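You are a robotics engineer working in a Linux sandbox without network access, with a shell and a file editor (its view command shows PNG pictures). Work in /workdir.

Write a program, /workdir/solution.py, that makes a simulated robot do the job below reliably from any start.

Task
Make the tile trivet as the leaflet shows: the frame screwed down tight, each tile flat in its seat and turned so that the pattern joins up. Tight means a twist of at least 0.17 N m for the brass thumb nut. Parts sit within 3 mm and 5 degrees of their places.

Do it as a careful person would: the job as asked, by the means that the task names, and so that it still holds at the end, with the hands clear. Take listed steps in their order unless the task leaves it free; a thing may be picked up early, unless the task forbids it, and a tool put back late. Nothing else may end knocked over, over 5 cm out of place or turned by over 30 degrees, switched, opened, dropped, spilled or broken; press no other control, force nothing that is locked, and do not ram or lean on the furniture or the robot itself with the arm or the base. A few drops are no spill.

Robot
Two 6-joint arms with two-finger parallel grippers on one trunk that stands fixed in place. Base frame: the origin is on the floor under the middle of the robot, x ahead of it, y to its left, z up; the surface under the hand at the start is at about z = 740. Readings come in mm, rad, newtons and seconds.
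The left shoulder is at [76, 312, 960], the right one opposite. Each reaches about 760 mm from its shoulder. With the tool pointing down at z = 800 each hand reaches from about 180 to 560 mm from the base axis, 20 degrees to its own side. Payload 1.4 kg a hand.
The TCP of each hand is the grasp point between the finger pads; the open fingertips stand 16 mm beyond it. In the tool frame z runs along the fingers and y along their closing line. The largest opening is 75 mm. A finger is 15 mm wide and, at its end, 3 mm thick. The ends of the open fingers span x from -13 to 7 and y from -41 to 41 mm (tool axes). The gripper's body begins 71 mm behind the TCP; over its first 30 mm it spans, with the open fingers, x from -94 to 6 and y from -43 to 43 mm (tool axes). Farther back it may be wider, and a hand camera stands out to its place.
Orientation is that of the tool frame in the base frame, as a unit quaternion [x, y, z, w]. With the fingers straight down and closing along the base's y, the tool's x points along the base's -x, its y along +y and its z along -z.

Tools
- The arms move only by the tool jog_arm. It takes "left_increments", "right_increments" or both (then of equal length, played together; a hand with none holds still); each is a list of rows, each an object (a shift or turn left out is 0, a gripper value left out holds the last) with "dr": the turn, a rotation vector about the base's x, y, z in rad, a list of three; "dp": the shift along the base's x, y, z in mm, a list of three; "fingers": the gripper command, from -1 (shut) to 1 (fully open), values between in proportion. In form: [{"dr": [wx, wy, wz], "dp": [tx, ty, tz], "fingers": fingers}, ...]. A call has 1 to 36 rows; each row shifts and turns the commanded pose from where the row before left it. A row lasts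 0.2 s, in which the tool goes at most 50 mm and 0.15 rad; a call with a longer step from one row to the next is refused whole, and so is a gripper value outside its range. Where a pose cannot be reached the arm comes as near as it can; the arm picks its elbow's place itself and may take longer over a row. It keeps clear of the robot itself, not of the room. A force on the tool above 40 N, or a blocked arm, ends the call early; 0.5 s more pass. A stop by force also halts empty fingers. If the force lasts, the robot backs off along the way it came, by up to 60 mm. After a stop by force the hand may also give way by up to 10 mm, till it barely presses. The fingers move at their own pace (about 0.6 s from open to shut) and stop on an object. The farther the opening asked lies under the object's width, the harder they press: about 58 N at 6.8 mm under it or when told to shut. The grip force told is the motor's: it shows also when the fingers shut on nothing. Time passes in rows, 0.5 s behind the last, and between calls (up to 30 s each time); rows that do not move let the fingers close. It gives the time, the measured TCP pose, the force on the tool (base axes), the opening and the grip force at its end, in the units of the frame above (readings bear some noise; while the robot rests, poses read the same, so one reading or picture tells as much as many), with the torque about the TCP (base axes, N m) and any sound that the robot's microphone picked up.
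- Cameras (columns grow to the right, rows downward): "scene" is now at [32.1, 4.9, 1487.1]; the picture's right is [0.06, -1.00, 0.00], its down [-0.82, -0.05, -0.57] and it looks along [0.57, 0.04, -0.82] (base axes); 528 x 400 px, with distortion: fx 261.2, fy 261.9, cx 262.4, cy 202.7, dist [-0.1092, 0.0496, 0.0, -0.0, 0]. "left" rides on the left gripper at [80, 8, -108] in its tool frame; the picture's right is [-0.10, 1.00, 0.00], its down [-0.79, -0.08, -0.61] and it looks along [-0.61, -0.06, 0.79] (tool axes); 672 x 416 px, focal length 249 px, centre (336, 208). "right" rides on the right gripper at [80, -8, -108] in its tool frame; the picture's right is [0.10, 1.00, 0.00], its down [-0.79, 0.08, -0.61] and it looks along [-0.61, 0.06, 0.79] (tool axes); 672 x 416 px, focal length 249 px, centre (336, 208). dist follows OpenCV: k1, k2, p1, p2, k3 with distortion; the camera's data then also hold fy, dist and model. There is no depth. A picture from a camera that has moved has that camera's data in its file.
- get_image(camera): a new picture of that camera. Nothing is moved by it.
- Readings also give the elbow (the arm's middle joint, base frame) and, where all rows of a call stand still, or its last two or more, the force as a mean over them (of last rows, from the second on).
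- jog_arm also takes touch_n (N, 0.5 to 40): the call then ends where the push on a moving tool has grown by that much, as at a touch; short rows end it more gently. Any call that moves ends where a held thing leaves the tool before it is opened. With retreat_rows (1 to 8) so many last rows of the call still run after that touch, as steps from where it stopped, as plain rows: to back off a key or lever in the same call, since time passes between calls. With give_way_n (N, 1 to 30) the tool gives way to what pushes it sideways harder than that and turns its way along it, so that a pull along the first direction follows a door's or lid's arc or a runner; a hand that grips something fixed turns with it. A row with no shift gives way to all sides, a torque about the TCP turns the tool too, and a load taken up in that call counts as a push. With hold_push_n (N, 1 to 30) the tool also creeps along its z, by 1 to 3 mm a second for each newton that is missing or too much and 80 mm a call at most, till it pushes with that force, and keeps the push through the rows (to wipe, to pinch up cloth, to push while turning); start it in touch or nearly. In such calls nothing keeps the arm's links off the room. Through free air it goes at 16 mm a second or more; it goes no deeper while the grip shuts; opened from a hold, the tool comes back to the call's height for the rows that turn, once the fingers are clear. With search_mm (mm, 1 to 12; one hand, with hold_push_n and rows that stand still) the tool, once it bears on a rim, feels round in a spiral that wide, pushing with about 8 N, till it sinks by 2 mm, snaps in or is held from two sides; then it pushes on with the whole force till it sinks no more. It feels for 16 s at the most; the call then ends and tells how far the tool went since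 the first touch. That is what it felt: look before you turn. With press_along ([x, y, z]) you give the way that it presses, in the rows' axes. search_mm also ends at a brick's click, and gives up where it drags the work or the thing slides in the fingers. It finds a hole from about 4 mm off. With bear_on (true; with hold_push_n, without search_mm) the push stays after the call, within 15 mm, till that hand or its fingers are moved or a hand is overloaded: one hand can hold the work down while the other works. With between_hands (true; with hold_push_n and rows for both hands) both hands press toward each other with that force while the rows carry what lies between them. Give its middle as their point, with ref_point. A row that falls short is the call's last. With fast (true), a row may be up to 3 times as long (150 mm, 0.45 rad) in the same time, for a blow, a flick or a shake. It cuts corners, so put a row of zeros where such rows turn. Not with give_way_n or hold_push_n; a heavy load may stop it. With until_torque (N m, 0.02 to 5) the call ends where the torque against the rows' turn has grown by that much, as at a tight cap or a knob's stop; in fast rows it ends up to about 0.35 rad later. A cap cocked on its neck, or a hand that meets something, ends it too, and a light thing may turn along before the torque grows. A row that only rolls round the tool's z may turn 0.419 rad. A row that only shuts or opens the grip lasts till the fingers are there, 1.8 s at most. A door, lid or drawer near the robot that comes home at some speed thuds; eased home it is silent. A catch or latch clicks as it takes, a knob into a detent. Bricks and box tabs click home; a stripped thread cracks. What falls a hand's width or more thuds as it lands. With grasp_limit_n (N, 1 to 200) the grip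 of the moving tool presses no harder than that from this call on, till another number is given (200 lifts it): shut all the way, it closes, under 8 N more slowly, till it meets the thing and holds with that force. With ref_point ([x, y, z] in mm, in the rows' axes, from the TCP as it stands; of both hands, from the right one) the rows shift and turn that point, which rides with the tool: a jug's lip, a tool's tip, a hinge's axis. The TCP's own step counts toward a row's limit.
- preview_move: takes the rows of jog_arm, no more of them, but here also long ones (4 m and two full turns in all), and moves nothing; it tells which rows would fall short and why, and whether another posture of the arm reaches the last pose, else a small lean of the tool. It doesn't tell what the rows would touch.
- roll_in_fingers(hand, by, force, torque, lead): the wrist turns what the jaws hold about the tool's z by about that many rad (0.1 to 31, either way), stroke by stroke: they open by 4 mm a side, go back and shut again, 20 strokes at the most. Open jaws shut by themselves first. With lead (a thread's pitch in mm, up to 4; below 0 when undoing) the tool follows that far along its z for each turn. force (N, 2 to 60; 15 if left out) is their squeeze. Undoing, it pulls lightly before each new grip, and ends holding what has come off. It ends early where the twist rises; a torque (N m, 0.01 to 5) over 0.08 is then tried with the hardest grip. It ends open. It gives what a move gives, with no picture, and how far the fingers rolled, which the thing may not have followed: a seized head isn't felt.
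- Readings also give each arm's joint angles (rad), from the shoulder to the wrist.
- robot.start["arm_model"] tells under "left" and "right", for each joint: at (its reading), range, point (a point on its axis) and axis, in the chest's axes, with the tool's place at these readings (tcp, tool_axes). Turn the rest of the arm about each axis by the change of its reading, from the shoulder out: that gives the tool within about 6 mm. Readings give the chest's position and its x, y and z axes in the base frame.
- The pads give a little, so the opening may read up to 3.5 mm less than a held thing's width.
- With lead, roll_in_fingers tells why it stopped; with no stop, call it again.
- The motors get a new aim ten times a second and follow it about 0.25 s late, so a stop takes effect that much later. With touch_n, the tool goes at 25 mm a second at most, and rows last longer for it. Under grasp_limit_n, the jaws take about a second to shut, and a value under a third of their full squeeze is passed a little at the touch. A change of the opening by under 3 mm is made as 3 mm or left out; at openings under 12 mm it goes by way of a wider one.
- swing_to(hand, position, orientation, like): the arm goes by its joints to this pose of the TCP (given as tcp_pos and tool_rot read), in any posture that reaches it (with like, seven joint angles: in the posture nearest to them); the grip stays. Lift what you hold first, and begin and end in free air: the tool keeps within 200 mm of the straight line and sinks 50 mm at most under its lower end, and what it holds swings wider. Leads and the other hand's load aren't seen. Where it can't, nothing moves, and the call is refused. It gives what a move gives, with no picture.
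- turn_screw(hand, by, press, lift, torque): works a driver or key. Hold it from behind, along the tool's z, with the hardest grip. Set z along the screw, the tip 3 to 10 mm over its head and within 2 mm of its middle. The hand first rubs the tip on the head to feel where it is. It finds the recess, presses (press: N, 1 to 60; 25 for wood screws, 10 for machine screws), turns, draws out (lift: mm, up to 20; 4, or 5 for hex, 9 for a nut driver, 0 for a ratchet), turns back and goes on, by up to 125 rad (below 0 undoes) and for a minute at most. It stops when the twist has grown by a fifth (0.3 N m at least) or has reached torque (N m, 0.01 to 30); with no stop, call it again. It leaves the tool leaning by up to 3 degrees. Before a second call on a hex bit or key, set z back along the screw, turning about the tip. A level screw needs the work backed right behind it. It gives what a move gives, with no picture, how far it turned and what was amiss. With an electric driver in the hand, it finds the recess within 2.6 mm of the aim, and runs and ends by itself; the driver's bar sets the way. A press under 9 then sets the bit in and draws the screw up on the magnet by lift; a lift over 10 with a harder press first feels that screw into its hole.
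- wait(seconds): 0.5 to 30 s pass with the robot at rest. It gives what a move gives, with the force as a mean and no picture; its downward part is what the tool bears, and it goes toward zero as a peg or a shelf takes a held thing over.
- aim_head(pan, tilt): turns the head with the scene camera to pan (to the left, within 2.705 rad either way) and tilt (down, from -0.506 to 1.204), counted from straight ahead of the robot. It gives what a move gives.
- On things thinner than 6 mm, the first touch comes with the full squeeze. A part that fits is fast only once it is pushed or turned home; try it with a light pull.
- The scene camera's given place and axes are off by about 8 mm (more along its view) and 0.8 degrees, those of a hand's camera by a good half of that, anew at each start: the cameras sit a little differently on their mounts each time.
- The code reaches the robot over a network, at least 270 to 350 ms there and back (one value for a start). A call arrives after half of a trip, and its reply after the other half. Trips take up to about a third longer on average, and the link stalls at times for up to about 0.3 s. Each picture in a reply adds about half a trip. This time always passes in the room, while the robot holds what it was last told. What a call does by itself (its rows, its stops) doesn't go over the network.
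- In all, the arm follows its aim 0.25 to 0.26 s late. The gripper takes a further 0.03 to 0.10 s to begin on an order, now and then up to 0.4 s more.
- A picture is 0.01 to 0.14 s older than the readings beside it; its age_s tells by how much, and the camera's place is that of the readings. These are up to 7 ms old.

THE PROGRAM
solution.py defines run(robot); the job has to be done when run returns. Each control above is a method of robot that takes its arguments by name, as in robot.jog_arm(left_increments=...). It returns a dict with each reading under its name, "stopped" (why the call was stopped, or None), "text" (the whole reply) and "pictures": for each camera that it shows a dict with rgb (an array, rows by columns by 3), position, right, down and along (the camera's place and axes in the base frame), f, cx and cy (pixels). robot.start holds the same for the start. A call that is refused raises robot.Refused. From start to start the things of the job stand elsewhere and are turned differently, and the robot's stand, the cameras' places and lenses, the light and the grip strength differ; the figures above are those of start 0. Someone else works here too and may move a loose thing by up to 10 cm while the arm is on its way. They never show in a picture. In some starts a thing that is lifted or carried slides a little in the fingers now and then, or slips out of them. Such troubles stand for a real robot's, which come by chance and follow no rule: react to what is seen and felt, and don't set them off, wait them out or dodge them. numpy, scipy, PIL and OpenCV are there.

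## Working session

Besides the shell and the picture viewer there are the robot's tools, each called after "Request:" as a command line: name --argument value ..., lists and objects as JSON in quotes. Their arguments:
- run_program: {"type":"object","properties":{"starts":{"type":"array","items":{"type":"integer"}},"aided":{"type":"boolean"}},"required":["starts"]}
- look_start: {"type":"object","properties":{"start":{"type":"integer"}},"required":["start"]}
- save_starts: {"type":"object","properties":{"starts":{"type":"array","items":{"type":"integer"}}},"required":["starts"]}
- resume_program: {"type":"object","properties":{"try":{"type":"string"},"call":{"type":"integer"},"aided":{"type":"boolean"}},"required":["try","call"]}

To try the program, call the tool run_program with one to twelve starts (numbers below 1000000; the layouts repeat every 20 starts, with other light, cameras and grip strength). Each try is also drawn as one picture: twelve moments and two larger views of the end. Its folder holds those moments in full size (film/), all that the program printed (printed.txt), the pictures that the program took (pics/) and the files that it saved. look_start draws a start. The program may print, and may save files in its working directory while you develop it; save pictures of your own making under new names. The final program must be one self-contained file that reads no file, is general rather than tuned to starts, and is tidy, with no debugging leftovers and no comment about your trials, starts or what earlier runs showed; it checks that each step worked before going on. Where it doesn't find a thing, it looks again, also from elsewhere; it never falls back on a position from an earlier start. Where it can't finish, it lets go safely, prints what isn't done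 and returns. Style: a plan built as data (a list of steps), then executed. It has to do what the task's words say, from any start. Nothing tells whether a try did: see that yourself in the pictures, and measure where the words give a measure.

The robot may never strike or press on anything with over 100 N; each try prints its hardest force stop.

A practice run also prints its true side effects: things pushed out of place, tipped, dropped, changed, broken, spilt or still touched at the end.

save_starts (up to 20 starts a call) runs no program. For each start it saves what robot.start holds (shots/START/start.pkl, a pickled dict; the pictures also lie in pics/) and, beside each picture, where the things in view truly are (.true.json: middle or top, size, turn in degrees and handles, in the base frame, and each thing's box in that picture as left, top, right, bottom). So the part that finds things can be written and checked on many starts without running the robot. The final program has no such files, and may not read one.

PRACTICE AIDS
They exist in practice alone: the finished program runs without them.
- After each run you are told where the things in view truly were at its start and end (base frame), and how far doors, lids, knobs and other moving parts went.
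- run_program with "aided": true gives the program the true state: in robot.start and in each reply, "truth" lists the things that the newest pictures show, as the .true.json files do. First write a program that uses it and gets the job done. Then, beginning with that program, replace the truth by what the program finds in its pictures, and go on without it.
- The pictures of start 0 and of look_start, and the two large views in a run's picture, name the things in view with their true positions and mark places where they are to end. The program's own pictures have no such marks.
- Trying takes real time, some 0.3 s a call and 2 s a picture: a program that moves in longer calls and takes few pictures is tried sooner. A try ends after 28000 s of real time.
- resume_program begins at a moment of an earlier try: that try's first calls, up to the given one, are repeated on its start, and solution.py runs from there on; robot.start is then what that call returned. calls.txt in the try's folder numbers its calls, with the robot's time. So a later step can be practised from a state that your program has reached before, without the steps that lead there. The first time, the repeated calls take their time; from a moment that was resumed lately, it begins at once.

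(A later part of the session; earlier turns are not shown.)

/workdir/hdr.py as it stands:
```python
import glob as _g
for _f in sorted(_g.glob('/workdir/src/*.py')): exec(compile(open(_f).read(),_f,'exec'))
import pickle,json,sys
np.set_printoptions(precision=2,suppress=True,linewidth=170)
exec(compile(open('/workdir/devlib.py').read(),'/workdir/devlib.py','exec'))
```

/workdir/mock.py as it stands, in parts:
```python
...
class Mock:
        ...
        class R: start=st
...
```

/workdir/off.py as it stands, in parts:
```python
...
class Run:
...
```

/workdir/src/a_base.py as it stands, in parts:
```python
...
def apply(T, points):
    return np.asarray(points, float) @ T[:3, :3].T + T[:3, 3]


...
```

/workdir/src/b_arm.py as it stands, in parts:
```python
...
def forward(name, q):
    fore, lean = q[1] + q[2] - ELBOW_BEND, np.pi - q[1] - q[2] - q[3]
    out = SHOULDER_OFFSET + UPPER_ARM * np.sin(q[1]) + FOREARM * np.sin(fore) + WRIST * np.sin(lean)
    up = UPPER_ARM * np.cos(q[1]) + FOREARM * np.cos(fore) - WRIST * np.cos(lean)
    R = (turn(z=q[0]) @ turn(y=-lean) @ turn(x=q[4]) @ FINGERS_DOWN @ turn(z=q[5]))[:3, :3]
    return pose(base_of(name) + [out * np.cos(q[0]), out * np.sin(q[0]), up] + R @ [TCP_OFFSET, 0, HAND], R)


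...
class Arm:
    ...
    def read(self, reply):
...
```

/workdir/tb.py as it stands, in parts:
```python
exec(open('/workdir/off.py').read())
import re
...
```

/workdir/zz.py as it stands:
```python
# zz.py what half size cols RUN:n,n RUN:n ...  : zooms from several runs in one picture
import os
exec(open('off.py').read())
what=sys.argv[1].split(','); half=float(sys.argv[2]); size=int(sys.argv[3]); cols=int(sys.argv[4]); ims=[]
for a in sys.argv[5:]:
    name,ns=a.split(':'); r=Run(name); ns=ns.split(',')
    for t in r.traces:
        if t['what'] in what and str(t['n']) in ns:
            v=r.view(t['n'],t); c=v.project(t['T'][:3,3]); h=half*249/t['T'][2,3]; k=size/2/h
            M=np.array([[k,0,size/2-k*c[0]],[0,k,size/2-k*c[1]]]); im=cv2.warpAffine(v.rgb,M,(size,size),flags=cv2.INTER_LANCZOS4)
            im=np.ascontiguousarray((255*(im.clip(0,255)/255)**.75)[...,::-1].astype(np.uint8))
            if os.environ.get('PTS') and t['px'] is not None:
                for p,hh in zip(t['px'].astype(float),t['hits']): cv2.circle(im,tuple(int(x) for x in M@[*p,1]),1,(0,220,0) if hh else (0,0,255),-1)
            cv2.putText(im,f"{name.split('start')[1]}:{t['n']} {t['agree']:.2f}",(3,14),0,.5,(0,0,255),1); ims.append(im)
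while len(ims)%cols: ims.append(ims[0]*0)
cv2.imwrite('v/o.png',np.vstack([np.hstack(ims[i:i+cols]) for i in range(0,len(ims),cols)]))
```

```bash
cd /workdir && awk '$1>=712 && $1<=760' runs/032_start52/log.txt | grep -v ' miss \| cal \|found' | cut -c1-190 | head -40; echo; awk '$1>=34 && $1<=80' runs/032_start41/log.txt | grep -v ' miss \| cal \|found' | cut -c1-190 | head -40;  echo; awk '$1>=912 && $1<=935' runs/032_start46/log.txt | grep -v ' miss \| cal \|found' | cut -c1-190 | head -20
```

```text
 718  1405 TAKE thumb nut right lean40 side0 az0 tip[-0.7  0.  -2.5] final cost4.3
 720  1414   with right lean40 side0 az0 tip[-0.7  0.  -2.5] final cost4.4 [682.8 -229.9 750.7 | -0.0 -0.0 -0.0] true brass  [680.0, -238.0, 756.0] yaw117.0 tilt0
 722  1416   tip off [-3.2 1.4 -2.1 | -0.2 0.3 0.1]
 724  1418   tip off [-2.1 0.4 15.5 | -0.5 -0.1 -0.2]
 726  1421   tip off [1.1 0.7 -2.9 | -0.3 0.1 0.0]
 729  1425   tip off [3.4 -1.0 -1.5 | -2.2 -0.6 -0.7]
 732  1429   tip off [3.3 1.4 -1.2 | -3.4 -0.8 -0.9]
 735  1434   closed 0.0 40.6
 735  1434 TROUBLE put on the near left nut : the fingers missed the thumb nut 
 743  1450   board moved [0.8 0.5 -0.0 | -0.0 0.0 0.0] 0.94
 743  1450 TAKE thumb nut left lean12 side0 az-60 tip[-4.4  0.  -2.5] final cost3.0
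 745  1468   odd 0.96 1.38 81
 745  1468 TAKE thumb nut right lean44 side0 az134 tip[-0.1  0.  -2.5] final cost4.7
 749  1486   odd 1.15 1.14 82
 749  1486   with right lean44 side0 az134 tip[-0.1  0.  -2.5] final cost4.7 [290.3 -3.3 749.9 | -32.8 -77.5 -37.6] true light  [442.0, 75.0, 763.0] yaw90.0 tilt0
 751  1490   tip off [1.8 -1.8 0.2 | 0.2 0.0 0.1]
 753  1493   tip off [0.7 -0.6 -1.5 | 0.3 0.3 -0.4]
 756  1496   tip off [1.3 0.5 1.7 | 0.3 -1.5 -0.6]
 759  1499   tip off [0.2 0.3 0.5 | 0.2 -0.4 -0.1]
 760  1501   closed 22.4 57.9

  38    75 calibration [-17.2   6.4   5.3 -31.8   3.9  47.5  -1.3 -15.4 -15.5  -4.8   0.6] [0.0 -0.1 0.0 | -0.1 -0.0 0.1]
  38    75 CHECKPOINT 38 calibrate the right hand
  40    81   board moved [-0.0 0.0 0.0 | -0.0 0.0 -0.0] 0.87
  40    81   pressing 6.7 [('right', 40, [0.32, 1.29, 0.83, 0.36, 0.05, 1.46])]
  42   102   pressing 5.2 [('right', 40, [0.32, 1.29, 0.83, 0.36, 0.05, 1.46])]
  42   102 DRAG edge tile [689.1 -47.5 753.3 | 0.2 -1.0 -9.4] [ -0. -60.   0.] true edge t [688.0, -36.0, 754.0] yaw-99.0 tilt0
  44   108   tip off [1.0 1.3 0.7 | 0.0 -0.3 0.0]
  45   112   slid [1.8 -63.5 -0.2 | -0.4 -0.3 -0.4] [ -0. -60.] [-2.2, -2.1, 2.7]
  48   115   dragged to [689.7 -113.5 753.4 | -0.0 -1.2 -9.8] true edge t [691.0, -104.0, 754.0] yaw-99.0 tilt0
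  48   115 TAKE edge tile right lean46 side0 az-10 tip[-10.    0.   -1.5] to [ 330. -300.] cost9.7
  50   123   with right lean46 side0 az-10 tip[-10.    0.   -1.5] to [ 330. -300.] cost12.9 [692.4 -114.9 754.5 | -0.3 -0.7 -10.4] true edge t [691.0, -104.0, 754.0] yaw-99.0 tilt0
  52   126   tip off [2.1 1.0 7.2 | 0.2 -0.6 -0.2]
  54   129   tip off [2.3 1.9 20.3 | 0.2 -0.5 -0.1]
  56   132   tip off [-0.6 1.2 -2.8 | -0.3 0.3 1.1]
  59   135   tip off [-0.1 -0.1 0.9 | -0.7 -0.4 -1.5]
  62   140 TROUBLE fetch what lies behind the base : the edge tile has been moved 
  70   156   board moved [0.0 0.0 0.0 | 0.0 0.0 -0.0] 0.89
  70   156   pressing 4.6 [('right', 40, [0.23, 1.27, 0.87, 0.34, 0.05, 1.46])]
  72   176   pressing 2.9 [('right', 40, [0.22, 1.27, 0.88, 0.34, 0.05, 1.46])]
  72   176 DRAG edge tile [689.7 -114.5 753.6 | 0.0 -0.7 -10.0] [-15.5 -58.    0. ] true edge t [691.0, -104.0, 754.0] yaw-99.0 tilt0
  74   182   tip off [-1.1 0.2 -0.0 | -0.2 0.0 0.2]
  75   186   slid [-15.3 -61.5 -0.7 | -0.4 0.2 -0.3] [-15.5 -58. ] [-5.1, -1.6, 1.2]
  78   190   dragged to [675.4 -176.8 752.8 | -0.1 -0.8 -10.3] true edge t [677.0, -167.0, 754.0] yaw-100.0 tilt0
  78   190 TAKE edge tile right lean46 side0 az-10 tip[ 0.   0.  -1.5] to [ 330. -300.] cost4.9
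  80   198   with right lean46 side0 az-10 tip[ 0.   0.  -1.5] to [ 330. -300.] cost4.9 [676.9 -177.4 753.7 | -0.0 -0.8 -10.5] true edge t [677.0, -167.0, 754.0] yaw-100.0 tilt0

 913  1860   felt 0.44 0.37 [-4.5, 0.5, 0.3] 22.8
 914  1861   turned -15 height -2.1
 917  1866 CHECKPOINT 917 tighten the near left nut
 917  1866 TAKE thumb nut right lean44 side0 az0 tip[-0.1  0.  -2.5] final cost4.6
 920  1878   with right lean44 side0 az-0 tip[-0.1  0.  -2.5] final cost4.7 [703.6 -266.1 752.7 | 0.0 -0.0 -0.0] true brass  [624.0, -66.0, 777.0] yaw-158.0 tilt0
 922  1881   weak part 0.24 70
 922  1881 TROUBLE put on the near right nut : the thumb nut has been moved 
 930  1896   board moved [0.4 1.2 0.0 | -0.0 -0.0 -0.0] 0.89
 930  1896 TAKE thumb nut right lean40 side0 az0 tip[-0.7  0.  -2.5] final cost4.3
 932  1910   with right lean40 side0 az0 tip[-0.7  0.  -2.5] final cost4.3 [685.5 -324.7 752.5 | -0.0 -0.0 0.0] true brass  [624.0, -66.0, 777.0] yaw-158.0 tilt0
 934  1914   tip off [-1.0 1.3 0.3 | 0.0 0.2 -0.0]
```

```bash
cd /workdir && PTS=1 python3 zz.py part 40 330 5 032_start52:720,722,724,726,729,732 032_start41:52,54,56,59,62 032_start47:51,61,71,73 && awk '$1>=735 && $1<=745' runs/032_start52/log.txt | grep 'thumb'; awk '$1>=930 && $1<=950' runs/032_start52/log.txt | cut -c1-200 | head
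```

```text
 735  1434 TROUBLE put on the near left nut : the fingers missed the thumb nut 
 743  1450   found thumb nut 0.73 [290.2  -4.2 748. ] 0 
 743  1450   found thumb nut 0.71 [ 664.2 -221.4  756. ] 0 
 743  1450 TAKE thumb nut left lean12 side0 az-60 tip[-4.4  0.  -2.5] final cost3.0
 745  1468 TAKE thumb nut right lean44 side0 az134 tip[-0.1  0.  -2.5] final cost4.7
 932  1896   with right lean44 side0 az-0 tip[-0.1  0.  -2.5] final cost4.6 [671.2 -227.0 753.4 | 0.0 -0.0 -0.0] true brass  [667.0, -234.0, 756.0] yaw159.0 tilt0
 934  1898   tip off [-5.7 3.7 -0.8 | -0.7 1.5 -0.4]
 937  1902   tip off [-4.0 3.9 12.7 | -0.7 1.5 -0.4]
 939  1905   tip off [-0.4 3.8 1.6 | -0.6 1.0 -0.5]
 942  1909   tip off [-1.7 1.9 2.8 | 0.4 2.2 0.0]
 945  1912   tip off [-6.5 1.9 0.2 | 0.4 3.3 0.1]
 948  1918   closed 22.4 57.8
 950  1920   held anew 0.89 None [0.7 0.1 -0.6 | 0.0 -0.1 -0.0]
 950  1920   hold off [0.3 0.1 1.8 | -0.9 -2.9 0.0] 22.4
 950  1920 INSERT near right nut drop 0 slant 0.0
```

View /workdir/v/o.png

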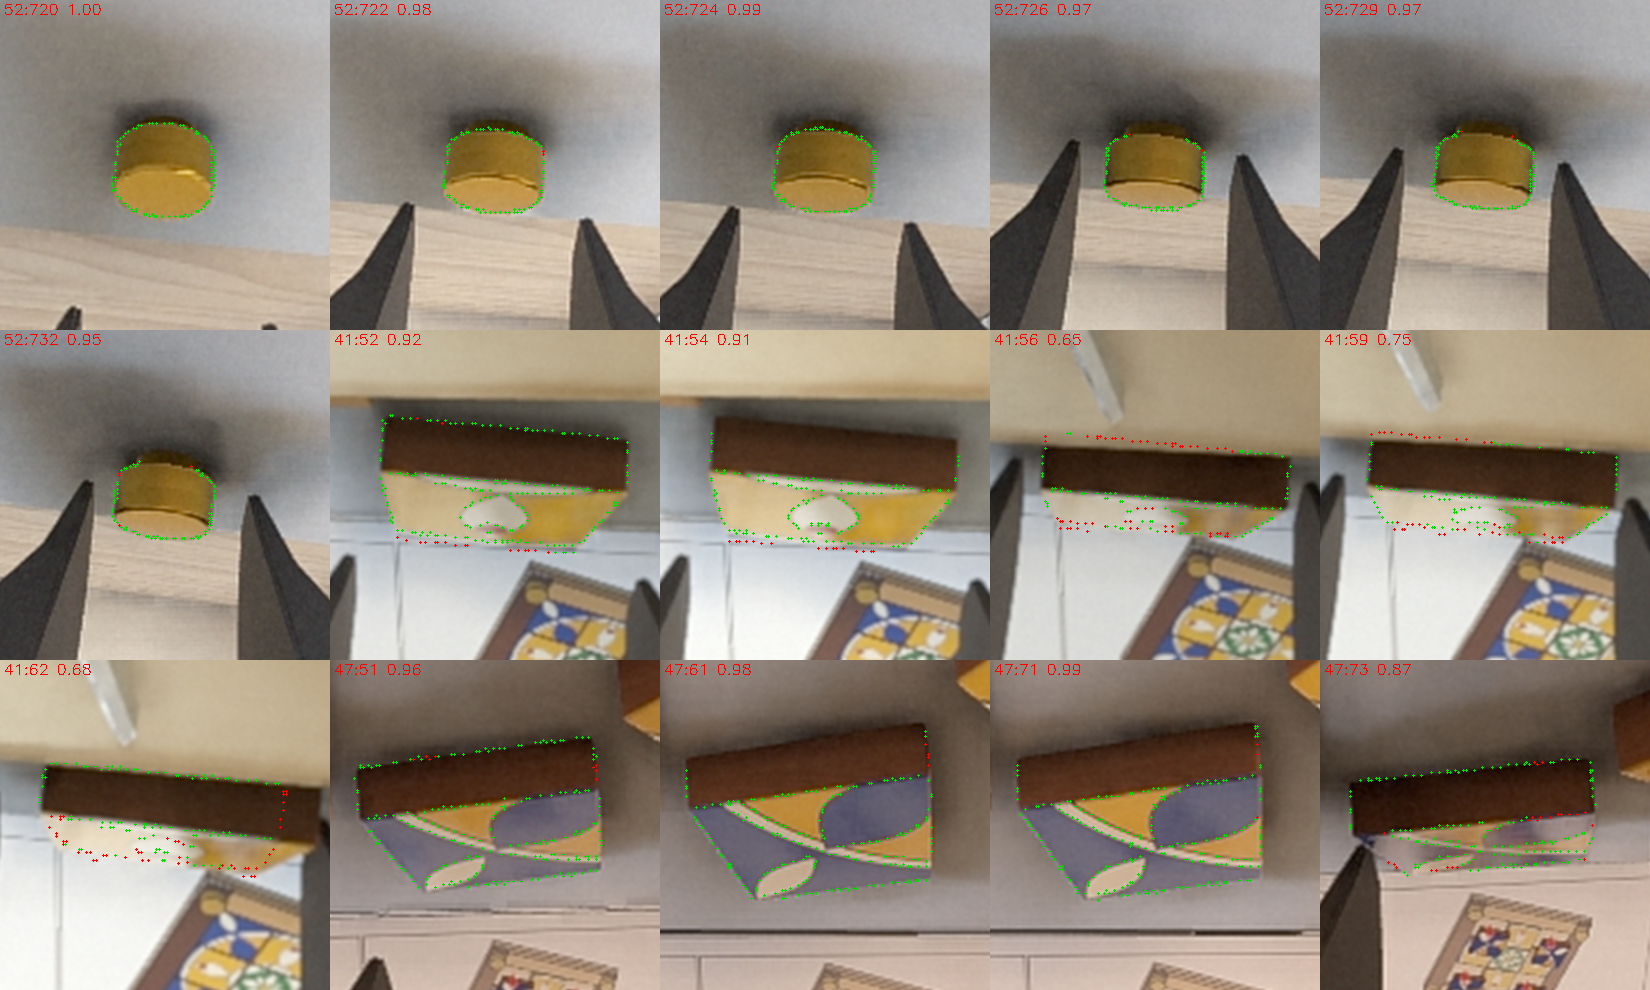

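```bash
cd /workdir && cat > t10.py <<'EOF'
exec(open('/workdir/off.py').read())
r=Run('032_start41'); c=r.calls[590]; print(c[2].keys()); print(c[2]['stopped']); print(c[2]['text'][:900])
import re, collections
cnt=collections.Counter()
for d in sorted(glob.glob('/workdir/runs/03[12]_*')):
    r=Run(d.split('/')[-1])
    for c in r.calls:
        for l in c[2].get('text','').split('\n'):
            if not re.match(r'^(time_s|left_|right_|chest|head)',l): cnt[re.sub(r'[-\d.]+','N',l)[:150]]+=1
    for c in r.R['calls']:
        if isinstance(c[2],str): cnt['REF '+c[0]+re.sub(r'[-\d.]+','N',c[2])[:150]]+=1
for k,v in cnt.most_common(40): print(v,k)
EOF
python3 t10.py; cat mock.py | head -120
```

```text
dict_keys(['stopped', 'text', 'time_s', 'left_tcp_pos', 'left_tool_rot', 'left_contact_force', 'left_wrist_torque', 'left_opening', 'left_finger_force', 'left_joint angles', 'left_elbow', 'right_tcp_pos', 'right_tool_rot', 'right_contact_force', 'right_wrist_torque', 'right_opening', 'right_finger_force', 'right_joint angles', 'right_elbow', 'right hand out of reach, approached as far as the arm can', "right joints allow a turn about the tool's z of", 'chest position', 'chest axes', 'head pan, tilt', 'truth', 'pictures'])
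None
time_s: 1105.9
left_tcp_pos: [237.1, 392.5, 1001.5]
left_tool_rot: [-0.157, 0.979, 0.014, 0.132]
left_contact_force: [-0.2, -0.8, 0.3]
left_wrist_torque: [0.01, 0.0, -0.03]
left_opening: 74.5
left_finger_force: 0.0
left_joint angles: [-0.494, -0.347, 0.0, 2.012, 1.216, 1.511, -0.168]
left_elbow: [-0.8, 267.1, 1208.0]
right_tcp_pos: [277.7, -494.3, 815.1]
right_tool_rot: [0.336, 0.902, -0.111, 0.246]
right_contact_force: [0.2, -0.8, 2.2]
right_wrist_torque: [0.08, 0.04, -0.01]
right_opening: 37.9
right_finger_force: 0.1
right_joint angles: [-0.705, 0.033, 0.0, 2.576, -0.014, 1.611, -0.003]
right_elbow: [82.0, -318.9, 1223.9]
right hand out of reach, approached as far as the arm can: row 15 (row 15: the arm would meet the robot's body; short by 9.0 mm and 0.0 rad)
right joints allow a turn about the tool's z of: [2.094, 0.0]
chest position: [-0.2, 0.0, 960.0]
chest axes: [[1.0, 0.0, 0.0], 
6512 right joints allow a turn about the tool's z of: [N, N]
5320 left joints allow a turn about the tool's z of: [N, N]
4932 taken
49 stopped in row N (left hand): the torque grew by the amount asked; the commanded pose is now the measured one
43 stopped in row N (right hand): the torque grew by the amount asked; the commanded pose is now the measured one
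35 left hand out of reach, approached as far as the arm can: row N (row N: the arm would meet the robot's body; short by N mm and N rad)
26 right hand out of reach, approached as far as the arm can: row N (row N: the arm would meet the robot's body; short by N mm and N rad)
11 left hand out of reach, approached as far as the arm can: row N (row N: joint N at its end (N is at the shoulder); short by N mm and N rad)
11 stopped in row N (right hand): the held thing left the tool; the commanded pose is now the measured one
5 stopped in row N (left hand): the held thing left the tool; the commanded pose is now the measured one
3 REF jog_armrow N steps farther than a row can; nothing moved
3 heard: thud
2 left hand out of reach, approached as far as the arm can: row N (row N: the arm is stretched; short by N mm and N rad)
2 REF swing_toit found no way there; nothing moved
2 the right wrist leant on something, up to N N
"""kinematic mock of the robot for logic tests:  python3 mock.py START [drop_probability]"""
exec(open('hdr.py').read())
import os
Arm.lead=lambda self,q,d: 0*d
STIFFNESS[:]=1e9; RUNNING_FRICTION[:]=0; PULSE_GAIN[:]=0.85
NAMES={'light frame rail':LIGHT_RAIL,'dark frame rail':DARK_RAIL,'middle tile':MIDDLE_TILE,'edge tile':EDGE_TILE,'corner tile':CORNER_TILE,'brass thumb nut':NUT}
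NUT_LOOK=[Face(f.points,f.normal,f.colour*(1+.3*abs(f.normal[2]))) for f in NUT.faces]
class Mock:
    class Refused(Exception): pass
    def __init__(s,n,drop=0):
        s.rng=np.random.default_rng(n); s.drop=drop
        st=pickle.load(open(f'shots/{n}/start.pkl','rb')); s.start=st; s.t=0
        tr=json.load(open(f'shots/{n}/pics/000_scene.true.json')); tr=tr['things'] if isinstance(tr,dict) else tr
        s.board=shift(533,[t for t in tr if t['name'].startswith('light')][0]['centre'][1]+168,757)
        s.B=Bench.__new__(Bench); s.B.board=s.board; s.B.parts=[]
        for t in tr:
            if t['name'] not in NAMES: continue
            k=NAMES[t['name']]; T=pose(t['centre'])@turn(z=t['yaw']*DEG)
            if t['tilt']>45: T=T@turn(y=-t['tilt']*DEG)
            s.B.parts.append(Part(k,s.B.resting(k,T)))
        while sum(p.kind is NUT for p in s.B.parts)<4:
            p=Part(NUT,s.B.resting(NUT,shift(s.rng.uniform(350,600),s.rng.uniform(-560,-470))))
            if all(apart(p.T,o.T)>60 for o in s.B.parts): s.B.parts.append(p)
        class R: start=st
        s.q={h:Arm(R,h).q for h in SIDE}; s.cmd={h:forward(h,s.q[h]) for h in SIDE}
        s.mount={h:inv(s.cmd[h])@make_view(st['pictures'][h]).camera for h in SIDE}
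        s.open={h:75. for h in SIDE}; s.held={h:None for h in SIDE}; s.torque={h:0 for h in SIDE}; s.turned={}
        s.scene=make_view(st['pictures']['scene'])
    def reply(s,stopped=None):
        r=dict(stopped=stopped,time_s=s.t)
        for h,sg in SIDE.items():
            q=s.q[h]; T=forward(h,q)
            r.update({h+'_joint angles':[-sg*q[0],q[1],0,q[2],q[3],sg*q[4]+np.pi/2,-sg*q[5]],h+'_tcp_pos':T[:3,3],h+'_tool_rot':Rotation.from_matrix(T[:3,:3]).as_quat(),
              h+'_opening':s.open[h],h+'_wrist_torque':[0,0,s.torque[h]],h+'_contact_force':[0,0,0],h+'_finger_force':0})
        return r
    def release(s,h):
        p,_=s.held[h]; s.held[h]=None
        if p.seat: return
        for seat in SEATS:
            G=s.board@seat.T
            if seat.kind is p.kind and apart(G,p.T)<(7.5 if p.kind is CORNER_TILE else 4) and p.T[2,3]<G[2,3]+22:
                p.T=shift(z=seat.stop)@min(twins(p.kind,G),key=lambda T:norm(gap(T,p.T)[3:])); p.seat=seat; s.turned[p]=0
                if p.kind is not NUT and s.rng.random()<s.drop*3: p.T=p.T@shift(z=1.6)@turn(y=(3.2 if p.kind in TILES else 1.2)*DEG); log('MOCK hang')
                return
        T=p.T
        if p.kind is NUT and tilt_of(T)>35*DEG: T=pose(T[:3,3])@turn(z=np.arctan2(-T[1,2],-T[0,2]))@turn(y=-(SIDE_REST if tilt_of(T)<140*DEG else np.pi))
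        else: T=pose(T[:3,3])@turn(z=yaw_of(T))
        p.T=s.B.resting(p.kind,T)
    def move(s,h):
        old=forward(h,s.q[h]); s.q[h]=np.clip(inverse(h,s.cmd[h]),JOINT_LOW,JOINT_HIGH); T=forward(h,s.q[h])
        if s.held[h]:
            p,hold=s.held[h]
            if p.seat:
                d=-yaw_of(T@inv(old)); s.turned[p]=min(s.turned[p]+d,5.5*2*np.pi+0.6); s.torque[h]=0.07+0.63*max(0,s.turned[p]-5.5*2*np.pi)
                p.T=shift(z=max(0,5.5-s.turned[p]/2/np.pi))@s.board@p.seat.T
            else:
                p.T=T@hold
                if p.T[2,3]>805 and s.rng.random()<s.drop/12:
                    log('MOCK drop',p.kind.name,p.T[:3,3]); 
                    if p.kind is NUT:
                        p.T=p.T@turn(z=s.rng.uniform(0,6))@turn(y=s.rng.choice([0,1.5,3.1]))
                        while True:
                            c=shift(*s.rng.normal(0,50,2))@p.T; low=shift(z=775-c[2,3])@c
                            if Obstacles([part_box(o) for o in s.B.parts if o is not p]).distances(apply(shift(z=-15)@low,[[0,0,0]]))[0]>14 and c[0,3]>260: p.T=c; break
                    s.release(h); s.open[h]=0
        if not s.held[h]:
            pts,rad=hand_points(s.open[h]); 
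            c=Obstacles(fixture_boxes(s.board)+[(p.T,np.array(p.kind.size)/2) for p in s.B.parts if p.kind is not NUT]).clearance(T,s.open[h])
            if s.open[h]<1:
                a,b=apply(old,[0,0,16]),apply(T,[0,0,16])
                for p in s.B.loose():
                    la,lb=apply(inv(p.T),a),apply(inv(p.T),b)
                    if max(la[2],lb[2])<p.kind.size[2]/2+5 and (abs(la[:2])<np.array(p.kind.size[:2])/2).all(): p.T=shift(*(b-a)[:2])@p.T
            if s.open[h]<1 and c<0:
                for p in s.B.fitted():
                    if p.kind is not NUT: p.T=min(twins(p.kind,s.board@p.seat.T),key=lambda X:norm(gap(X,p.T)[3:]))
            elif c<-2.5: log('MOCK collision',round(c,1))
    def jog_arm(s,left_increments=None,right_increments=None,until_torque=None):
        h='left' if left_increments else 'right'; t0=s.torque[h]; s.t+=.9
        for row in left_increments or right_increments:
            assert norm(row['dp'])<=50 and norm(row['dr'])<=.15
            s.t+=.2; s.cmd[h]=moved(s.cmd[h],np.r_[row['dp'],row['dr']]); s.move(h)
            if 'fingers' in row:
                want=(row['fingers']+1)*37.5; T=forward(h,s.q[h])
                if s.held[h] and want>s.open[h]: s.release(h); s.torque[h]=0
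                if not s.held[h] and want<s.open[h]:
                    for p in s.B.parts:
                        L=inv(T)@p.T; local=apply(inv(p.T)@T,[0,0,13])
                        if want<1 and s.open[h]>20 and (np.abs(local)<np.array(p.kind.size)/2+[1,1,4]).all() and not(p.seat and p.kind is not NUT):
                            L[1,3]=0; s.held[h]=(p,L); want=np.ptp(apply(L,surface_of(p.kind))[:,1])-1; break
                if not(s.held[h] and want<s.open[h] and want<1): s.open[h]=want
            if until_torque and s.torque[h]-t0>until_torque: return s.reply('stopped at torque')
        return s.reply()
    def swing_to(s,hand,position,orientation):
        s.cmd[hand]=pose(position,Rotation.from_quat(orientation).as_matrix()); s.move(hand); s.t+=2; return s.reply()
    def aim_head(s,**k): return s.reply()
    def get_image(s,camera):
        s.t+=.7
        if camera=='scene': C=s.scene.camera; K=s.scene.K; shape=(400,528); extra=[]
        else: T=forward(camera,s.q[camera]); C=T@s.mount[camera]; K=np.array([[249,0,336],[0,249,208],[0,0,1.]]); shape=(416,672); extra=[(inv(C)@T,finger_faces(s.open[camera]))]
        v=View(None,K,C,np.ones(shape,bool))
        img=render(v,[(inv(C)@s.board,BOARD.faces+MAT_FACES)]+[(inv(C)@p.T,NUT_LOOK if p.kind is NUT else p.kind.faces) for p in s.B.parts]+extra,2,WOOD)[0]
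        img=(cv2.GaussianBlur(img,(0,0),.6)+s.rng.normal(0,2,img.shape)).clip(0,255).astype(np.uint8)
        s.last=img
        return dict(s.reply(),pictures={camera:dict(rgb=img,f=K[0,0],fy=K[1,1],cx=K[0,2],cy=K[1,2],position=C[:3,3],right=C[:3,0],down=C[:3,1],along=C[:3,2])})
if __name__=='__main__':
    n=int(sys.argv[1]); m=Mock(n,float(sys.argv[2]) if len(sys.argv)>2 else 0); os.makedirs(f'mock/{n}',exist_ok=True); os.chdir(f'mock/{n}')
    checkpoint=lambda job,tag='': (log('CHECKPOINT',tag,round(time.process_time())),open('log.txt','w').write('\n'.join(Rec.me.lines)))
    run(m); print(n,'seated',len(m.B.fitted()),'tight',sum(t>5.5*2*np.pi+.27 for t in m.turned.values()))
```

```bash
cd /workdir && cat > t10.py <<'EOF'
exec(open('/workdir/off.py').read())
import re, collections
for d in sorted(glob.glob('/workdir/runs/0[23]*_*')):
    try: r=Run(d.split('/')[-1])
    except Exception: continue
    mv={m[0]:m for m in r.R['moves']}
    for i,c in enumerate(r.calls):
        for l in c[2].get('text','').split('\n'):
            if 'leant' in l or 'heard' in l:
                m=mv.get(i+1)
                print(d[-11:],i+1,l,'' if m is None or 'heard' in l else (m[1],m[2].round(2),m[4].round(2),forward(m[1],m[4])[:3,3].round(),apply(forward(m[1],m[4]),[83,0,-112]).round()))
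EOF
python3 t10.py
```

```text
/026_start9 76 heard: thud 
032_start49 68 heard: thud 
032_start52 754 the right wrist leant on something, up to 5 N ('right', array([ 1.2,  1.1,  1.4,  1. , -0.6, -0.9]), array([ 1.2,  1.1,  1.4,  1. , -0.6, -0.9]), array([284., -11., 760.]), array([282.,  -9., 899.]))
032_start52 755 the right wrist leant on something, up to 6 N ('right', array([ 1.2,  1.1,  1.4,  1. , -0.6, -0.9]), array([ 1.2,  1.1,  1.4,  1. , -0.6, -0.9]), array([286., -11., 761.]), array([281.,  -9., 901.]))
032_start52 1283 heard: thud 
032_start52 1487 heard: thud 
```

```bash
cd /workdir && grep -h TIGHTEN runs/032_start4[1-6]/log.txt | awk '{$1="";$2="";print}' | sort | uniq -c; awk '$1>=1005 && $1<=1065' runs/032_start43/log.txt | cut -c1-170; awk '$1>=520 && $1<=570' runs/032_start46/log.txt | cut -c1-170
```

```text
      3   TIGHTEN far left nut left 40 -40 lean 48
      2   TIGHTEN far left nut left 56 -56 lean 48
      1   TIGHTEN far left nut left 60 -60 lean 48
      1   TIGHTEN far right nut right 52 -48 lean 48
      1   TIGHTEN far right nut right 52 -52 lean 48
      1   TIGHTEN far right nut right 52 -56 lean 48
      1   TIGHTEN far right nut right 56 -56 lean 48
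      1   TIGHTEN far right nut right 60 -60 lean 44
      2   TIGHTEN near left nut left 100 -100 lean 0
      3   TIGHTEN near left nut left 100 -100 lean 12
      5   TIGHTEN near right nut right 100 -100 lean 0
1005  2101   turned -200 height 1.2
1008  2110   seated [-0.7 -1.5 0.6 | 0.1 -0.1 -0.0] height 0.6 0.83 true brass  [441.0, -164.0, 778.0] yaw13.0 tilt0
1010  2115   felt 0.09 0.03 [-1.7, -2.5, 1.4] 22.4
1012  2123   turned -199 height 0.6
1015  2132   seated [-0.5 -1.3 -0.2 | 0.0 0.0 0.0] height -0.2 0.91 true brass  [441.0, -164.0, 777.0] yaw175.0 tilt0
1017  2136   felt 0.08 0.02 [-1.9, -2.0, 1.3] 22.4
1018  2145 STOPPED stopped in row 25 (right hand): the torque grew by the amount asked; the commanded pose is now the measured one
1019  2146   turned -163 height -0.1
1022  2155   seated [-0.7 -1.3 -0.6 | -0.0 0.0 -0.0] height -0.6 0.79 true brass  [441.0, -164.0, 777.0] yaw12.0 tilt0
1025  2161   felt 0.15 0.08 [-2.2, -2.6, 1.4] 22.4
1026  2165 STOPPED stopped in row 13 (right hand): the held thing left the tool; the commanded pose is now the measured one
1027  2167   turned -96 height -0.5
1030  2173   seated [-0.6 -1.2 -0.8 | 0.0 -0.1 0.0] height -0.8 0.75 true brass  [441.0, -166.0, 777.0] yaw-32.0 tilt0
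1032  2178   felt 0.25 0.18 [-4.4, -0.4, 1.4] 22.4
1033  2180 STOPPED stopped in row 6 (right hand): the held thing left the tool; the commanded pose is now the measured one
1033  2180 TROUBLE tighten the near right nut : the right arm was stopped in row 6 (right hand): the held thing left the tool; the commanded pose is now the measured one 
1039  2190 TIGHTEN near right nut right 100 -100 lean 0
1041  2194   seated [-0.5 -1.4 -0.2 | 0.0 0.0 -0.0] height -0.2 0.77 true brass  [443.0, -168.0, 777.0] yaw-32.0 tilt0
1043  2197   seated [-0.5 -1.3 -0.5 | 0.1 -0.1 -0.0] height -0.5 0.84 true brass  [443.0, -168.0, 777.0] yaw-32.0 tilt0
1046  2203   felt 0.42 0.32 [-3.2, -3.9, 2.4] 22.8
1047  2204   turned -16 height -0.5
1050  2208   seated [-0.6 -1.3 -0.5 | 0.1 -0.0 -0.0] height -0.5 0.83 true brass  [441.0, -165.0, 777.0] yaw-34.0 tilt0
1052  2212   felt 0.42 0.27 [-5.7, -3.7, 1.6] 22.8
1053  2213   turned -16 height -0.6
1056  2218 CHECKPOINT 1056 tighten the near right nut
1058  2225   board moved [0.0 0.6 0.0 | -0.0 0.0 -0.1] 0.88
1058  2225   found middle tile 0.62 [464.8 113.7 754. ] 30 
1058  2225   found edge tile 0.68 [530.6 341.  754. ] -180 
1058  2225   found edge tile 0.68 [454.8 215.4 754. ] 165 
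1058  2225   found edge tile 0.64 [564.5 129.6 754. ] -60 
1058  2225   found edge tile 0.61 [672.2 209.4 754. ] -180 
1058  2225   found corner tile 0.65 [430.9 378.9 754. ] -165 
1058  2225   found corner tile 0.63 [350.7 272.4 746. ] 90 
1058  2225   found corner tile 0.56 [680.2 131.6 754. ] -120 
1058  2225   found corner tile 0.56 [698.1 283.2 754. ] -30 
1058  2225 TAKE middle tile right lean33 side0 az30 tip[-1.6  0.  -1.5] final cost3.7
1060  2240   with right lean33 side0 az36 tip[-1.6  0.  -1.5] final cost3.7 [465.1 114.8 754.1 | 0.3 -0.3 36.2] true middle [467.0, 99.0, 754.0] yaw-53.0 tilt0
1062  2243   tip off [-1.1 -0.6 0.1 | -0.0 0.4 0.1]
1064  2246   tip off [-0.2 0.2 -0.2 | 0.1 0.2 0.2]
1065  2249   closed 48.6 55.0
 522  1002   seated [1.7 0.5 -0.1 | -0.2 0.1 0.0] height -0.1 0.79 true brass  [624.0, 117.0, 778.0] yaw1.0 tilt0
 524  1006   felt 0.1 0.0 [3.3, -2.7, -0.2] 22.6
 526  1011   turned -111 height -0.5
 529  1018   seated [0.7 -0.1 -2.3 | -0.1 0.1 -0.0] height -2.3 0.74 true brass  [623.0, 117.0, 777.0] yaw-109.0 tilt0
 531  1022   felt 0.08 -0.02 [3.3, -2.1, -0.4] 22.6
 533  1028   turned -111 height -1.5
 536  1035   seated [0.7 -0.2 -2.5 | -0.1 0.2 -0.0] height -2.5 0.84 true brass  [623.0, 117.0, 777.0] yaw139.0 tilt0
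 538  1039   felt 0.1 0.0 [4.1, -1.9, -0.1] 22.6
 539  1042 STOPPED stopped in row 12 (left hand): the torque grew by the amount asked; the commanded pose is now the measured one
 540  1043   turned -84 height -2.1
 543  1049   seated [0.2 -0.9 -2.2 | 0.0 0.1 0.0] height -2.2 0.67 true brass  [624.0, 116.0, 777.0] yaw58.0 tilt0
 546  1056 STOPPED stopped in row 7 (left hand): the held thing left the tool; the commanded pose is now the measured one
 546  1056 TROUBLE tighten the far left nut : the left arm was stopped in row 7 (left hand): the held thing left the tool; the commanded pose is now the measured one 
 552  1064 TIGHTEN far left nut left 56 -56 lean 48
 554  1068   seated [1.3 0.5 -1.4 | 0.1 0.2 0.0] height -1.4 0.9 true brass  [625.0, 115.0, 777.0] yaw57.0 tilt0
 556  1071   seated [0.8 -0.1 -2.8 | -0.0 0.1 0.0] height -2.8 0.8 true brass  [625.0, 115.0, 777.0] yaw57.0 tilt0
 558  1075   felt 0.42 0.32 [5.3, -2.4, -1.2] 22.6
 559  1076   turned -17 height -2.3
 562  1080   seated [0.7 -0.2 -2.7 | 0.0 0.0 0.0] height -2.7 0.7 true brass  [625.0, 116.0, 777.0] yaw51.0 tilt0
 565  1085   felt 0.42 0.27 [3.0, -2.6, 0.1] 22.6
 566  1086   turned -17 height -2.5
 569  1091 CHECKPOINT 569 tighten the far left nut
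```

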